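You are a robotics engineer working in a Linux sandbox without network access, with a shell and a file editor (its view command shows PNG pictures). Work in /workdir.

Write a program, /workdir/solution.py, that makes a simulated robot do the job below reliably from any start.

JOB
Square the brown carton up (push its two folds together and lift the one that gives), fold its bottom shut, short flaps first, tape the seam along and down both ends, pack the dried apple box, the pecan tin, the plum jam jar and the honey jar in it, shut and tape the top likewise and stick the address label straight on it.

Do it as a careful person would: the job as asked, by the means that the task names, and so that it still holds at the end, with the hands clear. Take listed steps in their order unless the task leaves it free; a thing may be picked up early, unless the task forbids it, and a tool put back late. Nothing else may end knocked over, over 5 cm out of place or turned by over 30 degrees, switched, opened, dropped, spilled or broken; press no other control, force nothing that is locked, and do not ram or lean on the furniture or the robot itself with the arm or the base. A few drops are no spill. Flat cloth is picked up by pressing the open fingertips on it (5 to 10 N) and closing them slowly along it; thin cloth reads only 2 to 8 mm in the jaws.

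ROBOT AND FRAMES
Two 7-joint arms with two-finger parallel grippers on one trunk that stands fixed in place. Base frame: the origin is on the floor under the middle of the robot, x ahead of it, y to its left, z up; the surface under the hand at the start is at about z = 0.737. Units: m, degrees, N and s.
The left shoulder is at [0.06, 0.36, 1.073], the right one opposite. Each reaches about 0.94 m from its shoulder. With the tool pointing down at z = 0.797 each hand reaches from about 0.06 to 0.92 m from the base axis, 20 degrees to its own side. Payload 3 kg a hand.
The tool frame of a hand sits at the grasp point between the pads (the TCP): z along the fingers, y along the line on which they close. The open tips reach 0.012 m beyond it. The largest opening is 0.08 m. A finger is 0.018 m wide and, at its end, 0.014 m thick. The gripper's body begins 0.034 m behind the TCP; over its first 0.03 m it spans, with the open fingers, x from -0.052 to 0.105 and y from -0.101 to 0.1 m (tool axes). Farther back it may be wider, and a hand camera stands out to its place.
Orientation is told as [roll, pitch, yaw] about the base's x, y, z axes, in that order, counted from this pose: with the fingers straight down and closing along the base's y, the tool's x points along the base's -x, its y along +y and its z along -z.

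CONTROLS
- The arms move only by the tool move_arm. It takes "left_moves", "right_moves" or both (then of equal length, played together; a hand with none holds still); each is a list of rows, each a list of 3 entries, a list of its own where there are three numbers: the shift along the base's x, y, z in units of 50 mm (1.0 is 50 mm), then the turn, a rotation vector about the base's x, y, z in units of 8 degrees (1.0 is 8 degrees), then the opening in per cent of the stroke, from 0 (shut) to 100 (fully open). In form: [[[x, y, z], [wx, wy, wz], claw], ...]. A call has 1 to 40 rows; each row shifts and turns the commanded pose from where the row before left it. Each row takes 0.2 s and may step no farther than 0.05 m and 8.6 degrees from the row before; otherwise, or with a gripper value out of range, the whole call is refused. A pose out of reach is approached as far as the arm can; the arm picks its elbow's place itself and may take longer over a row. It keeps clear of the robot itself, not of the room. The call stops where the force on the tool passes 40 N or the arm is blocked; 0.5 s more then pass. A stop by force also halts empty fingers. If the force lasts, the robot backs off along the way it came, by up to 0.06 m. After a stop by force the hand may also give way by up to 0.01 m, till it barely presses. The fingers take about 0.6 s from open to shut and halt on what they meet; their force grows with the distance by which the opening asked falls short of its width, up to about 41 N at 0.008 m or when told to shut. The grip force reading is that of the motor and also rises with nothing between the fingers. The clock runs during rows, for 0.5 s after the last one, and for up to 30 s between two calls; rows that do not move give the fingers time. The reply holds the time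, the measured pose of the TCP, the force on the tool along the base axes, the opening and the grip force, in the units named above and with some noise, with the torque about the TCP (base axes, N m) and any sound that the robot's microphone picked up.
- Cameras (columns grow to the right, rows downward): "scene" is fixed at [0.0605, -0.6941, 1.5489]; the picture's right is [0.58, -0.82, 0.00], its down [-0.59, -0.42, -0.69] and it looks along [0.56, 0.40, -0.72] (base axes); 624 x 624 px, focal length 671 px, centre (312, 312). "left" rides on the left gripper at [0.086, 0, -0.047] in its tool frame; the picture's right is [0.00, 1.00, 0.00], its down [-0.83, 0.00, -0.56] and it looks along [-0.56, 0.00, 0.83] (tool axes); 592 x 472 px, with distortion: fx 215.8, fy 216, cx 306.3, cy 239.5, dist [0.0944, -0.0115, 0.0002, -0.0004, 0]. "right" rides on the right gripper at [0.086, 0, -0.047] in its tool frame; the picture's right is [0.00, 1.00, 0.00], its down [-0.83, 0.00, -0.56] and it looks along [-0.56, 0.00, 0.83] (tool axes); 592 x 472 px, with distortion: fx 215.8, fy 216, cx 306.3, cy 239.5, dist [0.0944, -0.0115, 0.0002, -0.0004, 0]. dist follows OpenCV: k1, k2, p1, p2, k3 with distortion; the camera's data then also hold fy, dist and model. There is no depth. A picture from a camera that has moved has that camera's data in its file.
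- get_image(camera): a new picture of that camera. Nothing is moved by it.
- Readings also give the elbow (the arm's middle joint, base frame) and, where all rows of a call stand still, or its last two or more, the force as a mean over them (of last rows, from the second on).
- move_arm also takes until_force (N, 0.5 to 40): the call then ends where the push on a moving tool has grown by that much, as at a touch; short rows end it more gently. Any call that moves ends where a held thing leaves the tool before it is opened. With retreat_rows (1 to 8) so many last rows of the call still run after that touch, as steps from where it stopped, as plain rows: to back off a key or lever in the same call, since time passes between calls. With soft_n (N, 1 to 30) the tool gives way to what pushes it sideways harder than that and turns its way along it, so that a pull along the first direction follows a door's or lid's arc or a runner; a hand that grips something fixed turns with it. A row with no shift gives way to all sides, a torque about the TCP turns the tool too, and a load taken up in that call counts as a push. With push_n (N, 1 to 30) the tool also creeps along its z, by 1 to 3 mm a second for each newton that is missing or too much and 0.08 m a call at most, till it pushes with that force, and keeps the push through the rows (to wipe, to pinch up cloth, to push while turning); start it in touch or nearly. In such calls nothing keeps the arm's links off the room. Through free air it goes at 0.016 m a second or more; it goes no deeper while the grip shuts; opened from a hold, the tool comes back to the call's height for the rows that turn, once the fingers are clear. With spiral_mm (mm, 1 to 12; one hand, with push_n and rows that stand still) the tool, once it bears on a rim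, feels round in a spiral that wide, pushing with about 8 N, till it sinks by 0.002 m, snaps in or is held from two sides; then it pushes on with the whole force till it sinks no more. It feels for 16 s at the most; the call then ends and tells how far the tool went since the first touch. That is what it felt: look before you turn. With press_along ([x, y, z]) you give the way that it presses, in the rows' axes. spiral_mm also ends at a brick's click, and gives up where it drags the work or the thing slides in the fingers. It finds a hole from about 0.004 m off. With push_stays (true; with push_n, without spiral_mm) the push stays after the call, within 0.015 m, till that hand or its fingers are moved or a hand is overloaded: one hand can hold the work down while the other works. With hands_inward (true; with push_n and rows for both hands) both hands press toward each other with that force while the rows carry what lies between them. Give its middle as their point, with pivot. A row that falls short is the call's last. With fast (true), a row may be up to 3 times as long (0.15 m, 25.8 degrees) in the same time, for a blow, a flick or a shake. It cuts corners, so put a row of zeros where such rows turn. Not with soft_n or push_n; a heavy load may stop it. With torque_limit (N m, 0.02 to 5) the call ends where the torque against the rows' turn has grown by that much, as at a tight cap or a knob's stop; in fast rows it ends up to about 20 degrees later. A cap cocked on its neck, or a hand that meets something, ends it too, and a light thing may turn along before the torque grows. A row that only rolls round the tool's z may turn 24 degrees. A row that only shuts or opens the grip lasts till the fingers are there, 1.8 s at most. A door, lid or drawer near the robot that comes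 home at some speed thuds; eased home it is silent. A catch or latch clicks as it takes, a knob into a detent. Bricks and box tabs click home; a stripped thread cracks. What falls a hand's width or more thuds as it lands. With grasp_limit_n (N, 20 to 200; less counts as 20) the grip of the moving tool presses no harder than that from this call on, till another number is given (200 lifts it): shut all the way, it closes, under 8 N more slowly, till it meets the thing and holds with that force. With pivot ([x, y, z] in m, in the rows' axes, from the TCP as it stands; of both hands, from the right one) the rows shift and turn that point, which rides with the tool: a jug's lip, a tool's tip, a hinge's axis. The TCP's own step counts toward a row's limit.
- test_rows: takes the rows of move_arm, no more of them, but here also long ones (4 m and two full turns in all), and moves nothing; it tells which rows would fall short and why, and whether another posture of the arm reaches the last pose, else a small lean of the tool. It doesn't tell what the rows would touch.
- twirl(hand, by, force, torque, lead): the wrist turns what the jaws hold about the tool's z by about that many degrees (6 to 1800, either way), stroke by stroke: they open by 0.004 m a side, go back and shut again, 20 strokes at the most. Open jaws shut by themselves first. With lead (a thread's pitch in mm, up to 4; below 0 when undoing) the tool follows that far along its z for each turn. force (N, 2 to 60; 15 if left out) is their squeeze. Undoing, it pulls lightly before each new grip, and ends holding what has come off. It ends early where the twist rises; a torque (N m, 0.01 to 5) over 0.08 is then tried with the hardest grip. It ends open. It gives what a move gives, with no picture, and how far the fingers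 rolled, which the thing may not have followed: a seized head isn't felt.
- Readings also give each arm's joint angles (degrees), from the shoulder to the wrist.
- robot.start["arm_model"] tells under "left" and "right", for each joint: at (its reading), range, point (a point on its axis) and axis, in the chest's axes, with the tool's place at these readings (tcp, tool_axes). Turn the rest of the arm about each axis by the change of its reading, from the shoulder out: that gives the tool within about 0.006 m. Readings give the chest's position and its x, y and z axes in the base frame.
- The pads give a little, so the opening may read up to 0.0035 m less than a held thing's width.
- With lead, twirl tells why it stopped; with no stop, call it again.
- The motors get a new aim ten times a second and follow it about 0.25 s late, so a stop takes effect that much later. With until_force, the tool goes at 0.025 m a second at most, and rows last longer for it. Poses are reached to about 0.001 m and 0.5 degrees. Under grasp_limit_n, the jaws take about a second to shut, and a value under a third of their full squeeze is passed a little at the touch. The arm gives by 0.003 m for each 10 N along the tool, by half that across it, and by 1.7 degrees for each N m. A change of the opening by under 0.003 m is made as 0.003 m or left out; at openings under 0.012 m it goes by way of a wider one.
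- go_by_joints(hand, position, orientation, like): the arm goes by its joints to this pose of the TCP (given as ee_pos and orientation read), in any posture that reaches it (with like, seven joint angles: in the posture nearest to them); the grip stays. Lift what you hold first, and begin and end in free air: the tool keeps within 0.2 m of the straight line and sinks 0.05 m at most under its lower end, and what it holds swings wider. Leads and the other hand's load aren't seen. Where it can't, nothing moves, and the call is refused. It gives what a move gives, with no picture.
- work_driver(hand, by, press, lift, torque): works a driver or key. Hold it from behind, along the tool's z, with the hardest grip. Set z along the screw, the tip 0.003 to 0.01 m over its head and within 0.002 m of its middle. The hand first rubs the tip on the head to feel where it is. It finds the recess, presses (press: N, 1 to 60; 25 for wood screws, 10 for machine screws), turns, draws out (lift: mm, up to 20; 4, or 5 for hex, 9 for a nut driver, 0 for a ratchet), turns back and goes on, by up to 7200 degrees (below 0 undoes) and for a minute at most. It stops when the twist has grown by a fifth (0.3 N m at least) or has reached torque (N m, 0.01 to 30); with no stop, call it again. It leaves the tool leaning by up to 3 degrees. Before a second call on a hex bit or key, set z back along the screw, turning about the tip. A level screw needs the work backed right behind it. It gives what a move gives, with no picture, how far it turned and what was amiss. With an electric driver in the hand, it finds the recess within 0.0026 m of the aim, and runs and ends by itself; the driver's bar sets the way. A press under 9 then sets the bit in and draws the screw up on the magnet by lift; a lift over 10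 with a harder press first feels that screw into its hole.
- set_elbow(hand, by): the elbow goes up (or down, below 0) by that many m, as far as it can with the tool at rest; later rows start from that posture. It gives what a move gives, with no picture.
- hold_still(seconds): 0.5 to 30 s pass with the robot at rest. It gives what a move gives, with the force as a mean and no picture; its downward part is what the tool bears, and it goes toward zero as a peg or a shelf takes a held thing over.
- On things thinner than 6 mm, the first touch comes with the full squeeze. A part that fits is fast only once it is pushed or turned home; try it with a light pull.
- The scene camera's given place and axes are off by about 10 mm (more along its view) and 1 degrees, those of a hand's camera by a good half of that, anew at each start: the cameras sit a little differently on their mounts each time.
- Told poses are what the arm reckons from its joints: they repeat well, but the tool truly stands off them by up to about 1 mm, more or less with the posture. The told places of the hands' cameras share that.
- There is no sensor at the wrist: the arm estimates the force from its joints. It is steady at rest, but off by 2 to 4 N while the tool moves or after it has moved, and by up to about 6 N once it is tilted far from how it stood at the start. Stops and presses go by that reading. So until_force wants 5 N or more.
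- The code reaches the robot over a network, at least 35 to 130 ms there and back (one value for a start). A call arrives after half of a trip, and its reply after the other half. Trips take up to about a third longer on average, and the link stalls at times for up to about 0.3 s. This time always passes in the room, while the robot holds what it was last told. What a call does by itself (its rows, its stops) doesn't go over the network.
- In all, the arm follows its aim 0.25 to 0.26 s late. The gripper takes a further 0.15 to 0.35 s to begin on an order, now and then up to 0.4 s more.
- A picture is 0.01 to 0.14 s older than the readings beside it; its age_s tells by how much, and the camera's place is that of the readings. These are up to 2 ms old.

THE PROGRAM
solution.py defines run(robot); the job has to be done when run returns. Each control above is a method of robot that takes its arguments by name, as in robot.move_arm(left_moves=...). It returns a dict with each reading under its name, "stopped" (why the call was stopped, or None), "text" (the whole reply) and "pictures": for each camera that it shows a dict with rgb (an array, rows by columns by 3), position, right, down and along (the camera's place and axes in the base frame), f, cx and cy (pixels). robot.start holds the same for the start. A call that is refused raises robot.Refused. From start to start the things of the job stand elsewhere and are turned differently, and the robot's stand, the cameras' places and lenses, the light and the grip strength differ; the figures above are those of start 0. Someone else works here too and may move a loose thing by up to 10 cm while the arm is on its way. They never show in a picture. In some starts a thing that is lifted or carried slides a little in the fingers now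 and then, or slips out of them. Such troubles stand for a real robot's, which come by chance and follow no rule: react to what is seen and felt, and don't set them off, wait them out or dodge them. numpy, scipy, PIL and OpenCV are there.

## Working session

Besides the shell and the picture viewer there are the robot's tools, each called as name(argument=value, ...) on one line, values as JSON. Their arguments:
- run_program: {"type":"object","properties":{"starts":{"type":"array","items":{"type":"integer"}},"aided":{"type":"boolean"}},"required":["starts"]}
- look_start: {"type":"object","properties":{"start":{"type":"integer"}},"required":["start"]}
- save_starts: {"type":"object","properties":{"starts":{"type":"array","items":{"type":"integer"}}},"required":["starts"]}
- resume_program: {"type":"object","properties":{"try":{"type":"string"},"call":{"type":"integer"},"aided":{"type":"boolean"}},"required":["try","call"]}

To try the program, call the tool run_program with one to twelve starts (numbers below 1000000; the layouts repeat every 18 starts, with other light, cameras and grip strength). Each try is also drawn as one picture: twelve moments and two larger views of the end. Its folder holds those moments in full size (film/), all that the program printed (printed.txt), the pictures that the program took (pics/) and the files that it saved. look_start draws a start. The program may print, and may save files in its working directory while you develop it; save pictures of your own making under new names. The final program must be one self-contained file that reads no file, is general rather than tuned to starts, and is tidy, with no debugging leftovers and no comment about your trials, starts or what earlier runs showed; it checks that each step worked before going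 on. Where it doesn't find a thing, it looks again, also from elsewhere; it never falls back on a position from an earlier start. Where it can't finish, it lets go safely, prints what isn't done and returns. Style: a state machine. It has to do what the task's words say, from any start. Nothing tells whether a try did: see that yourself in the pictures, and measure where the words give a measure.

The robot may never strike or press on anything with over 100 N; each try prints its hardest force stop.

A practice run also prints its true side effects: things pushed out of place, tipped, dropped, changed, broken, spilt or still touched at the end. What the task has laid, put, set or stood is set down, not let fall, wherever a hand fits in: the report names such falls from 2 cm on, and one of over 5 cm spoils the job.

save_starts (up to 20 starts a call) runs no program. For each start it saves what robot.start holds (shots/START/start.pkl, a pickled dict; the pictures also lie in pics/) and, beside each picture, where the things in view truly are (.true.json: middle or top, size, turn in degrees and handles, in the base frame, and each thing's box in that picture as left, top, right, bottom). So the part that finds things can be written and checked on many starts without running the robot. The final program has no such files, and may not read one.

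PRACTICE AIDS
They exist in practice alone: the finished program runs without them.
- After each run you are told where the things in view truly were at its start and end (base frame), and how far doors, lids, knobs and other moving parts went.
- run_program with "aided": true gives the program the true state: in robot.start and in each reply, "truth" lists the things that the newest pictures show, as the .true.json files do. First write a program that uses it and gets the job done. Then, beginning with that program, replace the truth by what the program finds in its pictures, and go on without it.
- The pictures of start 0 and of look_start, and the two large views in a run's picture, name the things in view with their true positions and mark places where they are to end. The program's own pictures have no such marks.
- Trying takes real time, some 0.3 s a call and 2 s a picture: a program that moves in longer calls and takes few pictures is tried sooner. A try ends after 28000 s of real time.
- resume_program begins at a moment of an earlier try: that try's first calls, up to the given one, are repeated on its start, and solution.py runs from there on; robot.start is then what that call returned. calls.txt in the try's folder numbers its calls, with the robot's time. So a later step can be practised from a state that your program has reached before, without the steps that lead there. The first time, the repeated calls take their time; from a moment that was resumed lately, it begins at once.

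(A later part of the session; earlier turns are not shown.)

View /workdir/runs/068_start1063/film.png

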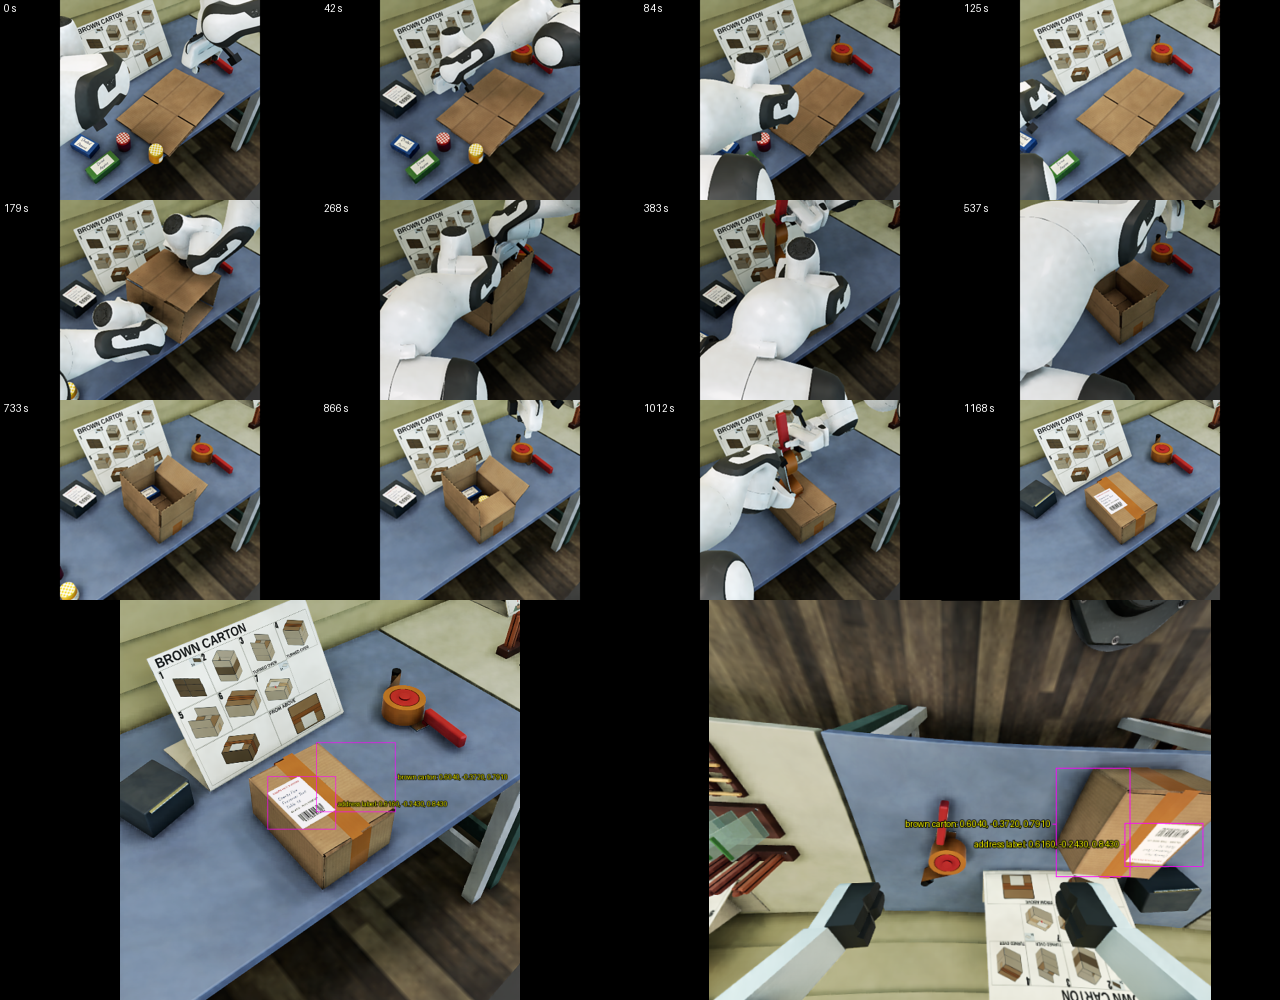

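```bash
cd /workdir && for s in 1003 1007 1012 1063 1070 1072 1023; do echo "# $s $(grep -A5 '== flip' runs/068_start$s/log.txt | grep -m1 'see carton' | cut -c14-36)"; grep -B1 '^    joints' runs/068_start$s/log.txt | grep -v '^--' | paste - - | sed -E 's/^(#[0-9]+ [^ ]+).*joints/\1/' | awk '{k=$2; if(k!=p) print; p=k}' | head -8; done; echo 1040;  grep -B1 '^    joints' runs/068_start1040/log.txt | grep -v '^--' | paste - - | sed -E 's/^(#[0-9]+ [^ ]+).*joints/\1/'; for s in 1040 1070; do grep -B14 -m1 '^TROUBLE square' runs/068_start$s/log.txt | grep -v joints | sed -E 's/ w40//g; s/_tube//; s/ \(the read.*//' | cut -c1-190; done
```

```text
# 1003  0.582,-0.301,-0.368 []
#83 open_tube 7,52,33,102,-41,36,-24 3,35,-15,126,-21,17,-83
#84 fold 6,35,-16,127,-21,17,-80
#92 open_tube 4,62,39,98,-39,19,-29 30,14,-29,130,-43,45,-60
#94 bend_tube -10,68,51,106,-39,5,-39
#113 >approach -37,92,84,120,47,5,-53 2,46,-38,102,78,128,-64
#114 turn_in_clamp -31,91,78,111,62,12,-68 3,52,-37,102,80,126,-68
#190 lay_tape 43,20,4,114,-1,18,-1
#237 >approach -23,96,76,106,-23,5,-78 -2,41,-31,107,72,110,-154
# 1007  0.527,-0.240,10.345 []
#38 >put -14,6,27,163,-13,12,-23
#39 put -9,13,18,161,-30,8,-10
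#40 release -9,13,17,161,-30,8,-10
#43 slide 16,24,6,138,-9,18,118
#48 >slide 24,8,9,154,-5,18,38
#49 slide 27,17,6,152,-9,12,41
#53 lift 17,2,11,159,-2,19,29
#57 >slide -0,17,14,146,-12,18,29
# 1012  0.642,-0.191,-10.411 [
#22 feel_table 17,30,-1,131,2,19,14
#69 slide -15,25,16,140,-22,18,15
#98 open_tube -0,48,30,113,-34,16,-22 18,26,-8,112,-44,48,-64
#102 bend_tube -22,58,45,122,-38,-8,-34
#191 hold 27,37,20,98,-11,20,-9
#250 turn_in_clamp 11,57,16,82,80,65,-137
#324 take 9,27,-1,139,2,14,89
#327 >put 17,22,-0,140,1,18,100
# 1063  0.613,-0.281,-3.735 []
#89 bend_tube 9,66,43,93,-17,2,-45
#236 >approach -24,95,78,99,-12,17,-88 -23,35,-4,109,66,95,-148
#237 turn_in_clamp -16,93,73,91,10,18,-109 -21,42,-3,107,68,91,-152
#428 >approach 24,25,-20,121,11,-9,2
#429 fold_top_short 19,32,-14,120,10,-16,4
#484 hold 48,52,5,80,-8,20,4
#499 lay_tape 30,31,13,110,-5,12,-8
# 1070  0.545,-0.119,15.422 []
#46 >slide 4,21,13,137,-35,14,49
#47 slide 9,27,7,135,-41,9,55
#52 lift 14,17,12,139,-33,16,57
#61 >put -16,55,23,90,-61,17,-132
#62 put -15,60,22,84,-61,17,-134
#63 release -15,60,22,84,-61,17,-134
#64 put -18,48,24,97,-61,16,-131
#73 slide 18,24,4,141,-10,14,25
# 1072  0.558,-0.210,10.913 []
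#53 slide 20,24,-1,145,-1,10,17
#54 lift 19,14,0,148,-0,18,16
#65 >open_tube -95,-36,138,125,47,34,-78 8,16,-18,146,-33,17,-72
#66 open_tube -100,-43,146,121,56,30,-84 10,28,-20,143,-36,9,-66
#67 fold 12,28,-20,143,-36,10,-63
#137 fold_bottom_long -6,23,53,120,82,17,62 52,36,-74,117,71,105,32
#143 set_long_flaps 2,41,52,108,81,5,55 57,39,-70,123,79,100,30
#168 hold 41,32,12,103,-35,20,42
# 1023  0.623,-0.241,-5.783 []
#20 >feel_table 6,23,3,138,-3,18,12
#21 feel_table 7,27,2,138,-4,16,12
#54 >take 3,52,11,84,-10,16,-184
#57 take 6,69,11,63,-10,19,-184
#63 put 10,54,-16,81,-3,19,-149
#295 turn_in_clamp 14,55,19,87,88,56,-140
#390 put 15,41,8,112,-30,18,48
#391 release 15,41,8,112,-30,18,48
1040
#46 >slide -26,16,16,149,-15,16,-4
#47 slide -23,23,11,147,-22,11,2
#48 slide -22,23,10,147,-23,11,2
#49 slide -22,23,10,147,-23,11,3
#50 slide -11,23,7,147,-20,10,18
#51 lift -17,13,15,150,-12,18,12
#73 >open_tube 12,52,44,98,-45,46,-14 -25,20,-5,139,-41,18,-82
#74 open_tube 15,59,40,95,-49,43,-11 -22,30,-10,135,-47,11,-75
#75 fold -18,29,-11,137,-48,11,-71
#76 fold -18,25,-10,139,-47,13,-72
#77 fold -20,20,-6,141,-43,17,-76
#85 bend_tube 6,69,47,98,-53,3,-17
#86 back_off 2,64,49,104,-53,3,-17
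#96 open_tube 19,59,38,92,-46,43,-12 5,25,-31,140,-7,12,-109
#97 fold 8,24,-32,142,-7,11,-106
#98 open_tube 19,59,38,91,-46,44,-12 26,24,-48,144,-14,12,-97
#99 open_tube 20,61,38,88,-46,43,-12 45,30,-65,146,-20,12,-87
#100 open_tube 20,63,39,87,-46,38,-13 53,30,-72,146,-22,14,-85
#101 open_tube 20,65,40,87,-47,32,-13 59,28,-78,147,-23,17,-84
#106 bend_tube 7,68,46,99,-53,1,-16
#107 bend_tube 6,68,46,100,-53,1,-16 80,26,-89,150,-22,25,-80
#109 bend_tube 5,68,46,101,-53,0,-16 85,26,-89,150,-20,27,-78
#112 bend_tube -1,64,44,110,-55,-4,-17 87,27,-84,150,-16,30,-74
#128 >approach -8,83,58,102,-83,-33,84 100,-44,-140,110,35,102,-49
#129 turn_in_clamp -2,93,56,89,-92,-34,90 103,-50,-143,110,32,96,-53
#130 turn_in_clamp -2,93,56,89,-92,-34,90
#131 turn_in_clamp -1,94,58,87,-92,-33,89 103,-49,-142,112,33,94,-54
#132 turn_in_clamp -0,94,58,87,-92,-33,90 102,-49,-142,112,33,94,-54
#133 turn_in_clamp -12,98,74,101,-34,-3,114 114,-45,-146,106,36,89,39
#134 turn_in_clamp -12,100,75,101,-34,-3,113 114,-45,-146,106,36,88,39
#135 turn_in_clamp -15,98,74,105,-28,-4,107 110,-49,-142,103,31,88,42
#136 turn_in_clamp -20,86,78,114,-7,-5,96 107,-43,-140,101,33,95,46
#160 >look 21,26,53,81,-22,80,21 97,50,-140,134,28,87,-111
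#161 >look 16,45,77,72,-45,91,29
#169 >approach 3,40,58,104,30,15,100 -7,8,-39,121,43,96,35
#170 fold_bottom_long 13,46,52,98,28,12,102 -5,7,-37,128,45,90,34
#171 fold_bottom_long 19,47,48,92,30,13,102 -3,4,-35,131,45,86,36
#172 fold_bottom_long 22,48,46,90,29,14,103 -2,3,-34,132,46,85,37
#173 fold_bottom_long 24,50,44,86,29,15,104 -1,2,-34,134,47,83,37
#174 fold_bottom_long 27,51,43,84,28,15,105 -1,1,-33,136,47,81,37
#175 fold_bottom_long 27,56,44,83,28,12,101 -1,8,-32,135,51,80,31
#176 set_long_flaps 26,57,44,84,28,12,100 -1,9,-32,135,51,80,30
#177 set_long_flaps 26,57,44,84,28,12,100 -1,9,-32,135,51,80,30
#178 set_long_flaps 6,38,55,104,37,15,96 -8,8,-38,121,42,96,35
#215 hold 33,49,33,85,55,18,83
#216 hold 33,49,33,85,55,17,83
#217 hold 33,49,33,85,55,17,82
#218 hold 33,50,33,84,55,17,82
#219 hold 33,50,33,84,55,17,82
#76 fold R 494,-572,772 F1,-27,1 e5 lw8  
#77 fold R 495,-566,803 F2,-19,3 e4 lw19  
#78 open L 485,-156,751 F-0,21,-1 | R 495,-561,833 F1,-18,6 lw29  
#79 open L 487,-185,752 F-0,22,-2 | R 494,-572,858 F-0,-15,9 lw40  
#80 open L 488,-215,754 F2,22,-1 M-0.1,0.4,-0.1 | R 495,-581,880 F-0,-16,14 lw51  
#81 open L 488,-234,755 F0,22,-0 | R 495,-575,898 F1,-14,20 e3 lw62  
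#82 open L 487,-234,754 F2,18,-1 | R 495,-553,908 F-2,-13,22 lw71  
#83 open L 488,-233,755 F1,17,-1 M-1.0,0.1,-0.1 | R 494,-532,915 F3,-13,19 lw79  
#84 bend R 494,-532,915 F1,-14,24 lw79  
#85 bend L 484,-236,804 F0,2,0 e8 lw77  !! stopped in row 7 (right hand): the force on the tool passed its limit at 40 N
TROUBLE square stopped in row 7 (right hand): the force on the tool passed its limit at 40 N
#89 fold R 510,-377,812 F0,-16,1 e4 lw19 c490,-90,747 y-86 t0 
#90 open L 483,32,762 F-3,17,-2 | R 510,-371,842 F1,-14,4 lw30 c490,-98,748 y-86 t1 
#91 open L 485,2,763 F-3,15,-1 | R 510,-384,868 F3,-13,8 M0.2,0.1,-0.4 lw41 c492,-128,749 y-86 t1 
#92 open L 487,-27,763 F-3,14,-2 | R 511,-392,889 F1,-9,7 M0.2,-0.1,-0.4 lw51 c494,-158,750 y-86 t2 
#93 open L 489,-45,764 F-1,13,-1 | R 511,-388,905 F3,-10,10 M0.2,0.3,-0.5 lw61 c496,-177,751 y-86 t2 
#94 open L 488,-46,764 F-1,11,-1 | R 509,-363,918 F-2,-9,13 lw71 c496,-179,752 y-86 t2 
#95 open L 488,-44,764 F-1,11,-2 M-0.6,0.1,0.1 | R 507,-344,924 F1,-11,17 lw78 c496,-179,752 y-86 t3 
#96 bend R 507,-344,924 F-1,-13,26 lw79 c496,-179,752 y-86 t3 
#97 bend L 488,-38,766 F-2,4,0 e45 lw75 c495,-172,748 y-86 t0 !! stopped in row 4 (right hand): the force on the tool passed its limit at 40 N
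TROUBLE square stopped in row 4 (right hand): the force on the tool passed its limit at 40 N
```

```bash
cd /workdir && wc -l src/*.py && cat src/a_base.py src/b_shapes.py
```

```text
    88 src/a_base.py
    59 src/b_shapes.py
   270 src/c_vision.py
   139 src/d_things.py
   161 src/e_poses.py
   192 src/f_plan.py
   109 src/g_arms.py
   307 src/h_worker.py
   656 src/i_job.py
   108 src/z_dev.py
  2089 total
"""Erect, pack, tape and label a brown carton with two arms.

The job is a state machine (class Job). Things are found with the two hand cameras
by fitting simple solid models to their outlines; the cameras' mounts are first
calibrated on the flat carton. Units: metres, degrees, newtons.
"""
import contextlib
import itertools

import cv2
import numpy as np
from scipy.optimize import least_squares
from scipy.spatial.transform import Rotation

# --------------------------------------------------------------------------- geometry

X, Y, Z = np.eye(3)
DOWN = np.diag([-1.0, 1.0, -1.0])
HANDS = ("left", "right")
SIDE = {"left": 1, "right": -1}


def vec(*values):
    return np.array(values, float)


def unit(v):
    return np.asarray(v, float) / np.linalg.norm(v)


def norm(v):
    return float(np.linalg.norm(v))


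def cos(degrees):
    return np.cos(np.radians(degrees))


def sin(degrees):
    return np.sin(np.radians(degrees))


def heading(yaw):
    return vec(cos(yaw), sin(yaw), 0)


def bearing(v):
    return float(np.degrees(np.arctan2(v[1], v[0])))


def wrap(degrees, period=360):
    return (degrees + period / 2) % period - period / 2


def rot(axis, degrees):
    x, y, z = unit(axis)
    k = np.array([[0, -z, y], [z, 0, -x], [-y, x, 0]])
    return np.eye(3) + sin(degrees) * k + (1 - cos(degrees)) * k @ k


def rotvec(matrix):
    return Rotation.from_matrix(matrix).as_rotvec(degrees=True)


def matrix(rotation_vector):
    return cv2.Rodrigues(np.radians(rotation_vector))[0]


def tool(z, x):
    """Tool axes with the fingers along z and the camera's side as near x as it can be."""
    z = unit(z)
    x = unit(x - z * (z @ x))
    return np.array([x, np.cross(z, x), z]).T


def leaning(toward, degrees):
    """The direction that leans from straight down toward a level direction."""
    return toward * sin(degrees) - Z * cos(degrees)


class Trouble(Exception):
    """A step could not be done."""


class FellShort(Trouble):
    """A hand did not get where it was sent."""


# --------------------------------------------------------------------------- solid models
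# A solid is a list of convex parts, each an array of two rings of corners.

LENGTH, WIDTH, BOARD, FLAP = 0.24, 0.17, 0.004, 0.0865
LONG_WALL, SHORT_WALL = 0.101, 0.093
LONG_SLOT, SHORT_SLOT = 0.001, 0.004


def slab(corner, a, b, c):
    ring = np.array([corner, corner + a, corner + a + b, corner + b])
    return np.array([ring, ring + c])


def block(length, width, height, x=0.0, y=0.0, z=0.0):
    return slab(vec(x - length / 2, y - width / 2, z), X * length, Y * width, Z * height)


def drum(radius, height, x=0.0, y=0.0, z=0.0):
    turn = np.arange(0, 360, 18)
    ring = np.stack([x + radius * cos(turn), y + radius * sin(turn), z + 0 * turn], 1)
    return np.array([ring, ring + Z * height])


def resting(solid, axes=np.eye(3)):
    """The solid turned by axes and shifted so that it rests on z = 0."""
    solid = [part @ axes.T for part in solid]
    lowest = min(part[..., 2].min() for part in solid)
    return [part - Z * lowest for part in solid]


def placed(solid, pose, height):
    """The solid at pose = (x, y, yaw) on a level at that height."""
    axes = rot(Z, pose[2])
    return [part @ axes.T + vec(pose[0], pose[1], height) for part in solid]


def carton(shear=90, lower=(0, 0, 0, 0), upper=(0, 0, 0, 0)):
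    """The carton with its seam along x. Flap angles go right, far, left, near; 90 is shut."""
    long_side, short_side = X * LENGTH, heading(shear) * WIDTH
    corner = -(long_side + short_side) / 2
    solid = []
    for i, side in enumerate((long_side, short_side, -long_side, -short_side)):
        height, slot = (SHORT_WALL, SHORT_SLOT) if i % 2 else (LONG_WALL, LONG_SLOT)
        along = unit(side)
        out = vec(along[1], -along[0], 0)
        solid.append(slab(corner - Z * height / 2, side, Z * height, out * BOARD))
        for end, angle in ((-Z, lower[i]), (Z, upper[i])):
            face = out * cos(angle) + end * sin(angle)
            hinge = corner + along * slot + end * height / 2 + (out - face) * BOARD / 2
            reach = (end * cos(angle) - out * sin(angle)) * FLAP
            solid.append(slab(hinge, side - 2 * slot * along, reach, face * BOARD))
        corner = corner + side
    return solid


def lying_carton(shear):
    return resting(carton(shear), rot(X, 90))
```

```bash
cd /workdir && cat src/g_arms.py src/h_worker.py
```

```text
# --------------------------------------------------------------------------- the arms

HOME = {"left": (vec(0.37, 0.5, 1.1), DOWN), "right": (vec(0.39, -0.64, 1.1), DOWN)}
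ELBOW_UP = [0, -4, 0, 128, 0, 55, 0]
MOST_ROWS = 40


class Arms:
    """Cuts paths of poses into rows, sends them and keeps the newest readings."""

    def __init__(self, robot):
        self.robot, self.reading = robot, dict(robot.start)
        self.cameras = {hand: Camera() for hand in HANDS}
        self.claw = dict.fromkeys(HANDS, 100)
        self.aim = {hand: self.pose(hand) for hand in HANDS}
        self.heard = ""

    def pose(self, hand):
        turn = Rotation.from_euler("xyz", self.reading[hand + "_orientation"], degrees=True)
        return vec(*self.reading[hand + "_ee_pos"]), turn.as_matrix() @ DOWN

    def force(self, hand):
        return vec(*self.reading[hand + "_force"])

    def moment(self, hand):
        return vec(*self.reading[hand + "_moment"])

    def opening(self, hand):
        return self.reading[hand + "_grip_width"]

    def call(self, control, **arguments):
        try:
            reply = getattr(self.robot, control)(**arguments)
        except self.robot.Refused as refusal:
            raise Trouble(f"{control} was refused: {refusal}") from refusal
        self.reading.update(reply)
        self.heard += " ".join(line for line in reply["text"].splitlines() if "heard" in line)
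        return reply

    def move(self, paths, step=0.04, claw=None, touching=False, **options):
        """Take each hand through its poses; returns whether a touch that was asked for ended the move.

        With touching, the path goes on from the last aim, so that a press is kept as it is.
        """
        here = {hand: self.aim[hand] if touching else self.pose(hand) for hand in paths}
        rows = {hand: [] for hand in paths}
        if claw is not None:
            self.claw.update(dict.fromkeys(paths, claw))
        for k in range(max(map(len, paths.values()))):
            there = {hand: path[min(k, len(path) - 1)] for hand, path in paths.items()}
            change = {h: (there[h][0] - here[h][0], rotvec(there[h][1] @ here[h][1].T)) for h in paths}
            count = 1 + int(max(max(norm(shift) / step, norm(turn) / 8.2) for shift, turn in change.values()))
            for hand, (shift, turn) in change.items():
                row = [(shift / count / 0.05).tolist(), (turn / count / 8).tolist(), float(self.claw[hand])]
                rows[hand] += [row] * count
            here = there
        self.aim.update(here)
        allowed = 0.03
        for first in range(0, max(map(len, rows.values())), MOST_ROWS):
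            part = {hand + "_moves": rows[hand][first:first + MOST_ROWS] for hand in paths}
            stopped = self.call("move_arm", **part, **options)["stopped"]
            if "out of reach" in self.reading["text"]:
                allowed = 0.01
            if stopped:
                self.aim.update({hand: self.pose(hand) for hand in paths})
                if "until_force" in options and "left the tool" not in stopped:
                    return True
                raise Trouble(stopped)
        for hand in paths:
            if norm(self.pose(hand)[0] - here[hand][0]) > allowed:
                self.aim.update({hand: self.pose(hand) for hand in paths})
                raise FellShort(f"the {hand} hand did not get where it was sent")
        return False

    def grip(self, hand, claw, **options):
        self.move({hand: [self.aim[hand]] * 2}, claw=claw, touching=True, **options)

    def press(self, hand, force):
        """Sink in small steps until the hand bears down with that force; returns how far its aim sank."""
        start = self.aim[hand][0][2]
        for _ in range(10):
            missing = force - self.force(hand)[2]
            if abs(missing) < 1 + force / 10:
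                return start - self.aim[hand][0][2]
            self.move({hand: [raised(self.aim[hand], -np.clip(missing / 3000, -0.004, 0.004))]}, touching=True)
        raise Trouble(f"the {hand} hand found nothing to press on")

    def wait(self, seconds):
        self.call("hold_still", seconds=seconds)

    def twisted(self, hand, degrees):
        joints = self.reading[hand + "_joint angles"]
        return max(abs(joints[2]), abs(joints[4])) > degrees

    def untwist(self, hand):
        """Take the arm home by its joints, into its usual posture."""
        self.call("go_by_joints", hand=hand, position=HOME[hand][0].tolist(), orientation=[0, 0, 0], like=ELBOW_UP)
        self.aim[hand] = HOME[hand]

    def raise_elbow(self, hand):
        """Keep the wrist from straightening out, where it would flip over."""
        if self.reading[hand + "_joint angles"][5] < 45:
            self.call("set_elbow", hand=hand, by=0.2)

    def view(self, hand):
        picture = self.call("get_image", camera=hand)["pictures"][hand]
        return View(self.cameras[hand], picture, self.pose(hand), self.opening(hand))


# --------------------------------------------------------------------------- looking and handling

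SURE = 0.62
OPEN, SHUT = (0, 0, 0, 0), (90, 90, 90, 90)
GRIP_FORCE = {APPLES: 20, PECANS: 30}
JAR_LEAN = {JAM: 15, HONEY: 5}


def bottom_up(right, left, short, shear=90):
    return resting(carton(shear, OPEN, (right, short, left, short)))


def claw_for(found):
    """The opening that lets the fingers down on both sides of one of the goods."""
    return (found.shape.size[1] + 0.013) / 0.0008


def upright(right, left, far, near):
    return resting(carton(90, SHUT, (right, far, left, near)))


class Worker:
    """The skills that the steps of the job share."""

    def __init__(self, robot):
        self.arms = Arms(robot)
        self.room = Room(USUAL_TABLE, None)
        self.held = {}
        self.reserved = np.zeros((0, 3))

    @property
    def carton(self):
        return self.room.things[CARTON]

    # ---- moving

    def body(self, hand, pose):
        """Points of the hand and of what it holds."""
        points = [hand_points(pose, self.arms.claw[hand])]
        if hand in self.held:
            _, found, grasp = self.held[hand]
            points.append(in_tool(solid_points(found.shape.solid), grasp) @ pose[1].T + pose[0])
        return np.vstack(points)

    def route(self, hand, goal):
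        """A way to the goal that rises as far as it must to pass over everything."""
        for height in np.arange(0, 0.46, 0.03):
            ends = [within_reach(hand, pose, self.room.table + height) for pose in (self.arms.pose(hand), goal)]
            path = blend(hand, *ends)
            points = np.vstack([self.body(hand, pose) for pose in path])
            if min(self.room.clearance(points, self.room.things), points[:, 2].min() - self.room.table) > 0.02:
                break
        return path + [goal]

    def travel(self, goals, claw=None):
        """Take the hands to their goals together, or else one after the other."""
        if claw is not None:
            self.arms.claw.update({hand: claw for hand in goals if hand not in self.held})
        step = 0.03 if any(hand in self.held for hand in goals) else 0.04
        try:
            self.arms.move({hand: self.route(hand, goal) for hand, goal in goals.items()}, step)
        except FellShort:
            for hand, goal in goals.items():
                if self.arms.twisted(hand, 90):
                    self.arms.move({hand: [within_reach(hand, self.arms.pose(hand), self.room.table + 0.38)]})
                    self.arms.untwist(hand)
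                self.arms.move({hand: self.route(hand, goal)}, step)

    def park(self, *hands):
        away = [hand for hand in hands if norm(self.arms.pose(hand)[0] - HOME[hand][0]) > 0.02]
        if away:
            self.travel({hand: HOME[hand] for hand in away})
        for hand in away:
            if self.arms.twisted(hand, 20):
                self.arms.untwist(hand)

    def make_way(self, *working):
        self.park(*(hand for hand in HANDS if hand not in working))

    def approach(self, claw=None, **goals):
        """Travel to poses that are given in the carton's frame."""
        self.travel({hand: self.carton(goal)[0] for hand, goal in goals.items()}, claw)

    def go(self, left=(), right=(), **options):
        """Move through poses that are given in the carton's frame."""
        paths = {hand: self.carton(*poses) for hand, poses in zip(HANDS, (left, right)) if poses}
        return self.arms.move(paths, **options)

    def both(self, pose_of, stages, **options):
        self.go(*([pose_of(hand, *stage) for stage in stages] for hand in HANDS), **options)

    def lift(self, hand, height, **options):
        self.arms.move({hand: [raised(self.arms.pose(hand), height)]}, **options)

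    # ---- looking

    def look(self, target, away, **angles):
        """Pictures of the target, by each named hand from its (yaw, tilt)."""
        self.make_way(*angles, *self.held)
        self.travel({hand: viewpoint(hand, target, away, *angle) for hand, angle in angles.items()}, claw=100)
        return [self.arms.view(hand) for hand in angles]

    def overview(self):
        sights = zip(HANDS, (0.08, -0.42))
        self.travel({hand: viewpoint(hand, vec(0.64, y, self.room.table), 0.48, 0, 18) for hand, y in sights}, claw=100)
        return [self.arms.view(hand) for hand in HANDS]

    def match(self, name, views, near=None, within=0.12):
        """The best match of the thing in the views, anywhere on the table or near a place."""
        places = self.room.places(0.01)
        if near is not None:
            places = places[np.linalg.norm((places - near)[:, :2], axis=1) < within]
        for other in self.room.others(name, *GOODS):
            for part in self.room.things[other].blocks:
                places = places[distance(places + Z * (self.room.table + 0.02), part) > -0.01]
        return max((shape.find(views, self.room.table, places) for shape in SHAPES[name]), key=lambda m: m.trust)

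    def locate(self, name, views=()):
        """Find the thing in the views, or else by looking over the table from other places."""
        sights = [("left", 0.6, 0.08, -35), ("right", 0.62, -0.5, 10), ("right", 0.68, -0.2, 70),
                  ("left", 0.72, 0.05, -80), ("right", 0.5, -0.25, -60), ("left", 0.5, 0.2, 30)]
        if name not in (*GOODS, LABEL):
            sights.sort(key=lambda sight: sight[0] == "left")
        while True:
            found = self.match(name, views) if views else None
            if found and found.trust > SURE:
                self.room.things[name] = found
                return found
            if not sights:
                raise Trouble(f"the {name} is nowhere to be seen")
            hand, x, y, yaw = sights.pop(0)
            views = self.look(vec(x, y, self.room.table), 0.42, **{hand: (yaw, 18)})

    def confirm(self, name, hand):
        """Look at the thing from where the hand is; returns whether it is still where it was taken to be."""
        before, views = self.room.things[name], [self.arms.view(hand)]
        found = self.match(name, views, before.origin)
        self.room.things[name] = found if found.trust > SURE else self.locate(name)
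        return found.trust > SURE and norm(found.origin - before.origin) < 0.012

    def look_at_carton(self, height, yaw=55, tilt=33):
        angles = {hand: (-SIDE[hand] * yaw, tilt) for hand in HANDS if hand not in self.held}
        return self.look(self.carton.at(0, 0, height / 2), 0.42, **angles)

    def see_carton(self, model, guesses, slack, views=None):
        """Fit the carton's pose and the angles of a model; returns the angles."""
        table, expected = self.room.table, self.carton.pose

        def fitted(pose, angles):
            return fit(views, lambda x: placed(model(*x[3:]), x, table), [*pose, *angles], [0.01, 0.01, 4, *slack],
                       "card", "table white", (16, 8, 4, 3))

        for sight in ((), (80, 38), (42, 48)):
            views = views or self.look_at_carton(corners_of(model(*guesses[0]))[:, 2].max(), *sight)
            fits = [fitted(expected, guesses[0])]
            if fits[0][1] < 0.6:
                poses = grid(span(expected[0], 0.15, 0.015), span(expected[1], 0.15, 0.015), span(expected[2], 42, 7))
                for angles in guesses:
                    probes = [(solid_points(model(*angles))[::5] * 0.95, "card", 1)]
                    fits.append(fitted(search(views, probes, poses, table)[0], angles))
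            best, edges = max(fits, key=lambda f: f[1])
            if edges > 0.45:
                self.note_carton(model(*best[3:]), best, edges)
                return best[3:]
            views = None
        raise Trouble("the carton does not look as it should")

    def note_carton(self, solid, pose, trust=1.0):
        low, high = corners_of(solid).min(0), corners_of(solid).max(0)
        shape = Shape(solid, [], [], "card", bounds=[slab(low, *np.diag(high - low))])
        self.room.things[CARTON] = Found(shape, pose, self.room.table, trust)

    # ---- picking and placing

    def fits(self, hand, pose, claw, name):
        """The room to spare for the hand in this pose, at the named thing."""
        spare = min(ease(hand, *pose), ease(hand, *backed(pose, 0.07)))
        if spare < 0:
            return spare
        points = hand_points(pose, claw)
        return min(spare, points[:len(PALM), 2].min() - self.room.table, self.room.clearance(points, self.room.others(name)))

    def grasps(self, name, found, hand, packing=False, room=0.003):
        """The grasps, in the thing's frame, that this hand has room for; the best come first."""
        top = found.shape.size[2]
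        if name in JAR_LEAN:
            ways = itertools.product([top - 0.011], range(0, 360, 10), [JAR_LEAN[name]] if packing else (0, 15, -15, -30, -45), [0])
        else:
            slants = [(0, 0.006)] if packing else [*itertools.product((0, 12, -12), (0, 0.02, -0.02)), (-28, 0.018)]
            ways = [(height, turn, *slant) for height in {top - 0.008, top - 0.004} for turn in (0, 180) for slant in slants]
        rated = []
        for height, turn, lean, offset in ways:
            grasp = box_grasp(height, turn, lean, offset)
            pose, = found(grasp)
            spare = self.fits(hand, pose, claw_for(found), name)
            fuss = abs(lean) + 300 * (abs(offset) + height) + abs(wrist_angle(hand, *pose)) / 20
            if spare > room:
                rated.append((fuss / 5000 - min(spare, 0.015), grasp))
        return [grasp for _, grasp in sorted(rated, key=lambda r: r[0])]

    def take(self, name, hand, choose):
        """Pick the thing up with the grasp that choose gives for it, looking again just before."""
        for _ in range(5):
            found = self.room.things[name]
            self.travel({hand: backed(found(choose(found))[0], 0.08)}, claw=100)
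            if not self.confirm(name, hand):
                continue
            found = self.room.things[name]
            grasp, claw = choose(found), 60 if name == GUN else claw_for(found)
            pose, = found(grasp)
            self.travel({hand: backed(pose, 0.06)}, claw)
            if not self.arms.move({hand: [pose]}, 0.01, until_force=12):
                self.arms.grip(hand, 0, grasp_limit_n=GRIP_FORCE.get(name, 200))
                if abs(self.arms.opening(hand) - (0.022 if name == GUN else found.shape.size[1])) < 0.005:
                    self.held[hand] = name, self.room.things.pop(name), grasp
                    self.arms.move({hand: [backed(pose, 0.03)]}, 0.01)
                    return grasp
                self.arms.grip(hand, claw, grasp_limit_n=200)
            self.arms.move({hand: [backed(pose, 0.08)]}, 0.02)
        raise Trouble(f"the fingers do not get round the {name}")

    def release(self, hand, claw=88):
        self.arms.grip(hand, claw, grasp_limit_n=200)
        return self.held.pop(hand)

    def put(self, hand, pose):
        """Set what the hand holds down on the table at pose (x, y, yaw)."""
        name, found, grasp = self.held[hand]
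        there = Found(found.shape, pose, self.room.table, found.trust)
        goal, = there(grasp)
        self.travel({hand: backed(goal, 0.03)})
        self.arms.move({hand: [goal]}, 0.005, until_force=14)
        self.release(hand, 60 if name == GUN else 88)
        self.room.things[name] = there
        self.arms.move({hand: [backed(goal, 0.07)]})

    def free_place(self, name, found, hand, grasp, for_packing):
        """Where the thing could be set down out of the way, if asked so that the right hand can pack it."""
        room, corners = self.room, solid_points(found.shape.bounds)
        places = room.places(0.02, 0.06)
        places = places[reach(hand, places + Z * (room.table + 0.1), DOWN) > -0.05]
        poses = (places[:, None] + grid([0], [0], found.yaw + vec(0, 45, -45, 90, -90))).reshape(-1, 3)
        points = np.array([placed([corners], pose, room.table)[0] for pose in poses])
        gaps = room.clearance(points, room.others(name))
        left, right = (np.linalg.norm((poses - SHOULDER[h])[:, :2], axis=1) > 0.76 for h in HANDS)
        cost = np.linalg.norm((poses - found.pose) * (1, 1, 0.0004), axis=1) + 0.6 * left + 0.3 * right
        for gap, kept in ((0.04, 0.025), (0.02, 0.025), (0.012, 0.012)):
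            for pose in poses[np.argsort(cost)][gaps[np.argsort(cost)] > gap]:
                there = Found(found.shape, pose, room.table, found.trust)
                if (distance(self.reserved, there.blocks[0]).min(initial=1) > kept
                        and self.fits(hand, there(grasp)[0], 88, name) > kept / 3
                        and (not for_packing or self.grasps(name, there, "right", packing=True, room=0.01))):
                    return pose
        return None

    def shift_good(self, name, for_packing=False):
        """Move one of the goods to a free place; returns whether a hand could."""
        def carry(hand, room):
            def choose(found):
                for grasp in self.grasps(name, found, hand, room=room)[:3]:
                    if self.free_place(name, found, hand, grasp, for_packing) is not None:
                        return grasp
                raise Trouble(f"there is no room to move the {name}")

            try:
                choose(self.room.things[name])
            except Trouble:
                return False
            self.make_way(hand)
            room -= 0.003
            grasp = self.take(name, hand, choose)
            self.put(hand, self.free_place(name, self.held[hand][1], hand, grasp, for_packing))
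            return True

        return (any(carry(hand, 0.003) for hand in HANDS) or name not in JAR_LEAN and self.pull_out(name)
                or any(carry(hand, -0.003) for hand in HANDS))

    def pull_out(self, name):
        """Slide a box by its top to where the fingers can get round it; returns whether a hand could."""
        found, room = self.room.things[name], self.room
        holds = [(hand, box_grasp(found.shape.size[2] + TIP + 0.002, turn, lean, offset)) for hand in HANDS
                 for turn in (90, 270, 60, 120, 240, 300) for lean in (0, 12, -12) for offset in (0, 0.01, -0.01)]
        hand, hold = max(holds, key=lambda way: min(0.012, self.fits(way[0], found(way[1])[0], 30, name)))
        for far, way in itertools.product((0.05, 0.08, 0.11, 0.14), range(0, 360, 15)):
            path = [Found(found.shape, pose, room.table, 1) for pose in
                    np.linspace(found.pose, found.pose + far * heading(way), 5)[1:]]
            if (distance(path[-1].origin, room.top) < -0.06
                    and all(room.clearance(solid_points(f.blocks), room.others(name)) > 0
                            and self.fits(hand, f(hold)[0], 30, name) > 0.002 for f in path)
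                    and self.grasps(name, path[-1], hand, room=0.008)):
                self.make_way(hand)
                self.slide(hand, found, hold, path[-1].pose, 8, 30)
                room.things[name] = path[-1]
                return True
        return False

    def slide(self, hand, found, grasp, goal, force, claw):
        """Press the pads on the thing and slide it over the table to goal (x, y, yaw)."""
        self.travel({hand: raised(found(grasp)[0], 0.04)}, claw)
        self.arms.move({hand: found(grasp)}, 0.015)
        self.arms.press(hand, force)
        way = [Frame(pose, self.room.table)(grasp)[0] for pose in np.linspace(found.pose, goal, 9)[1:]]
        self.arms.aim[hand] = found(grasp)[0]
        self.arms.move({hand: way}, 0.008, touching=True, push_n=force, press_along=[0, 0, -1])
        self.lift(hand, 0.06)
```

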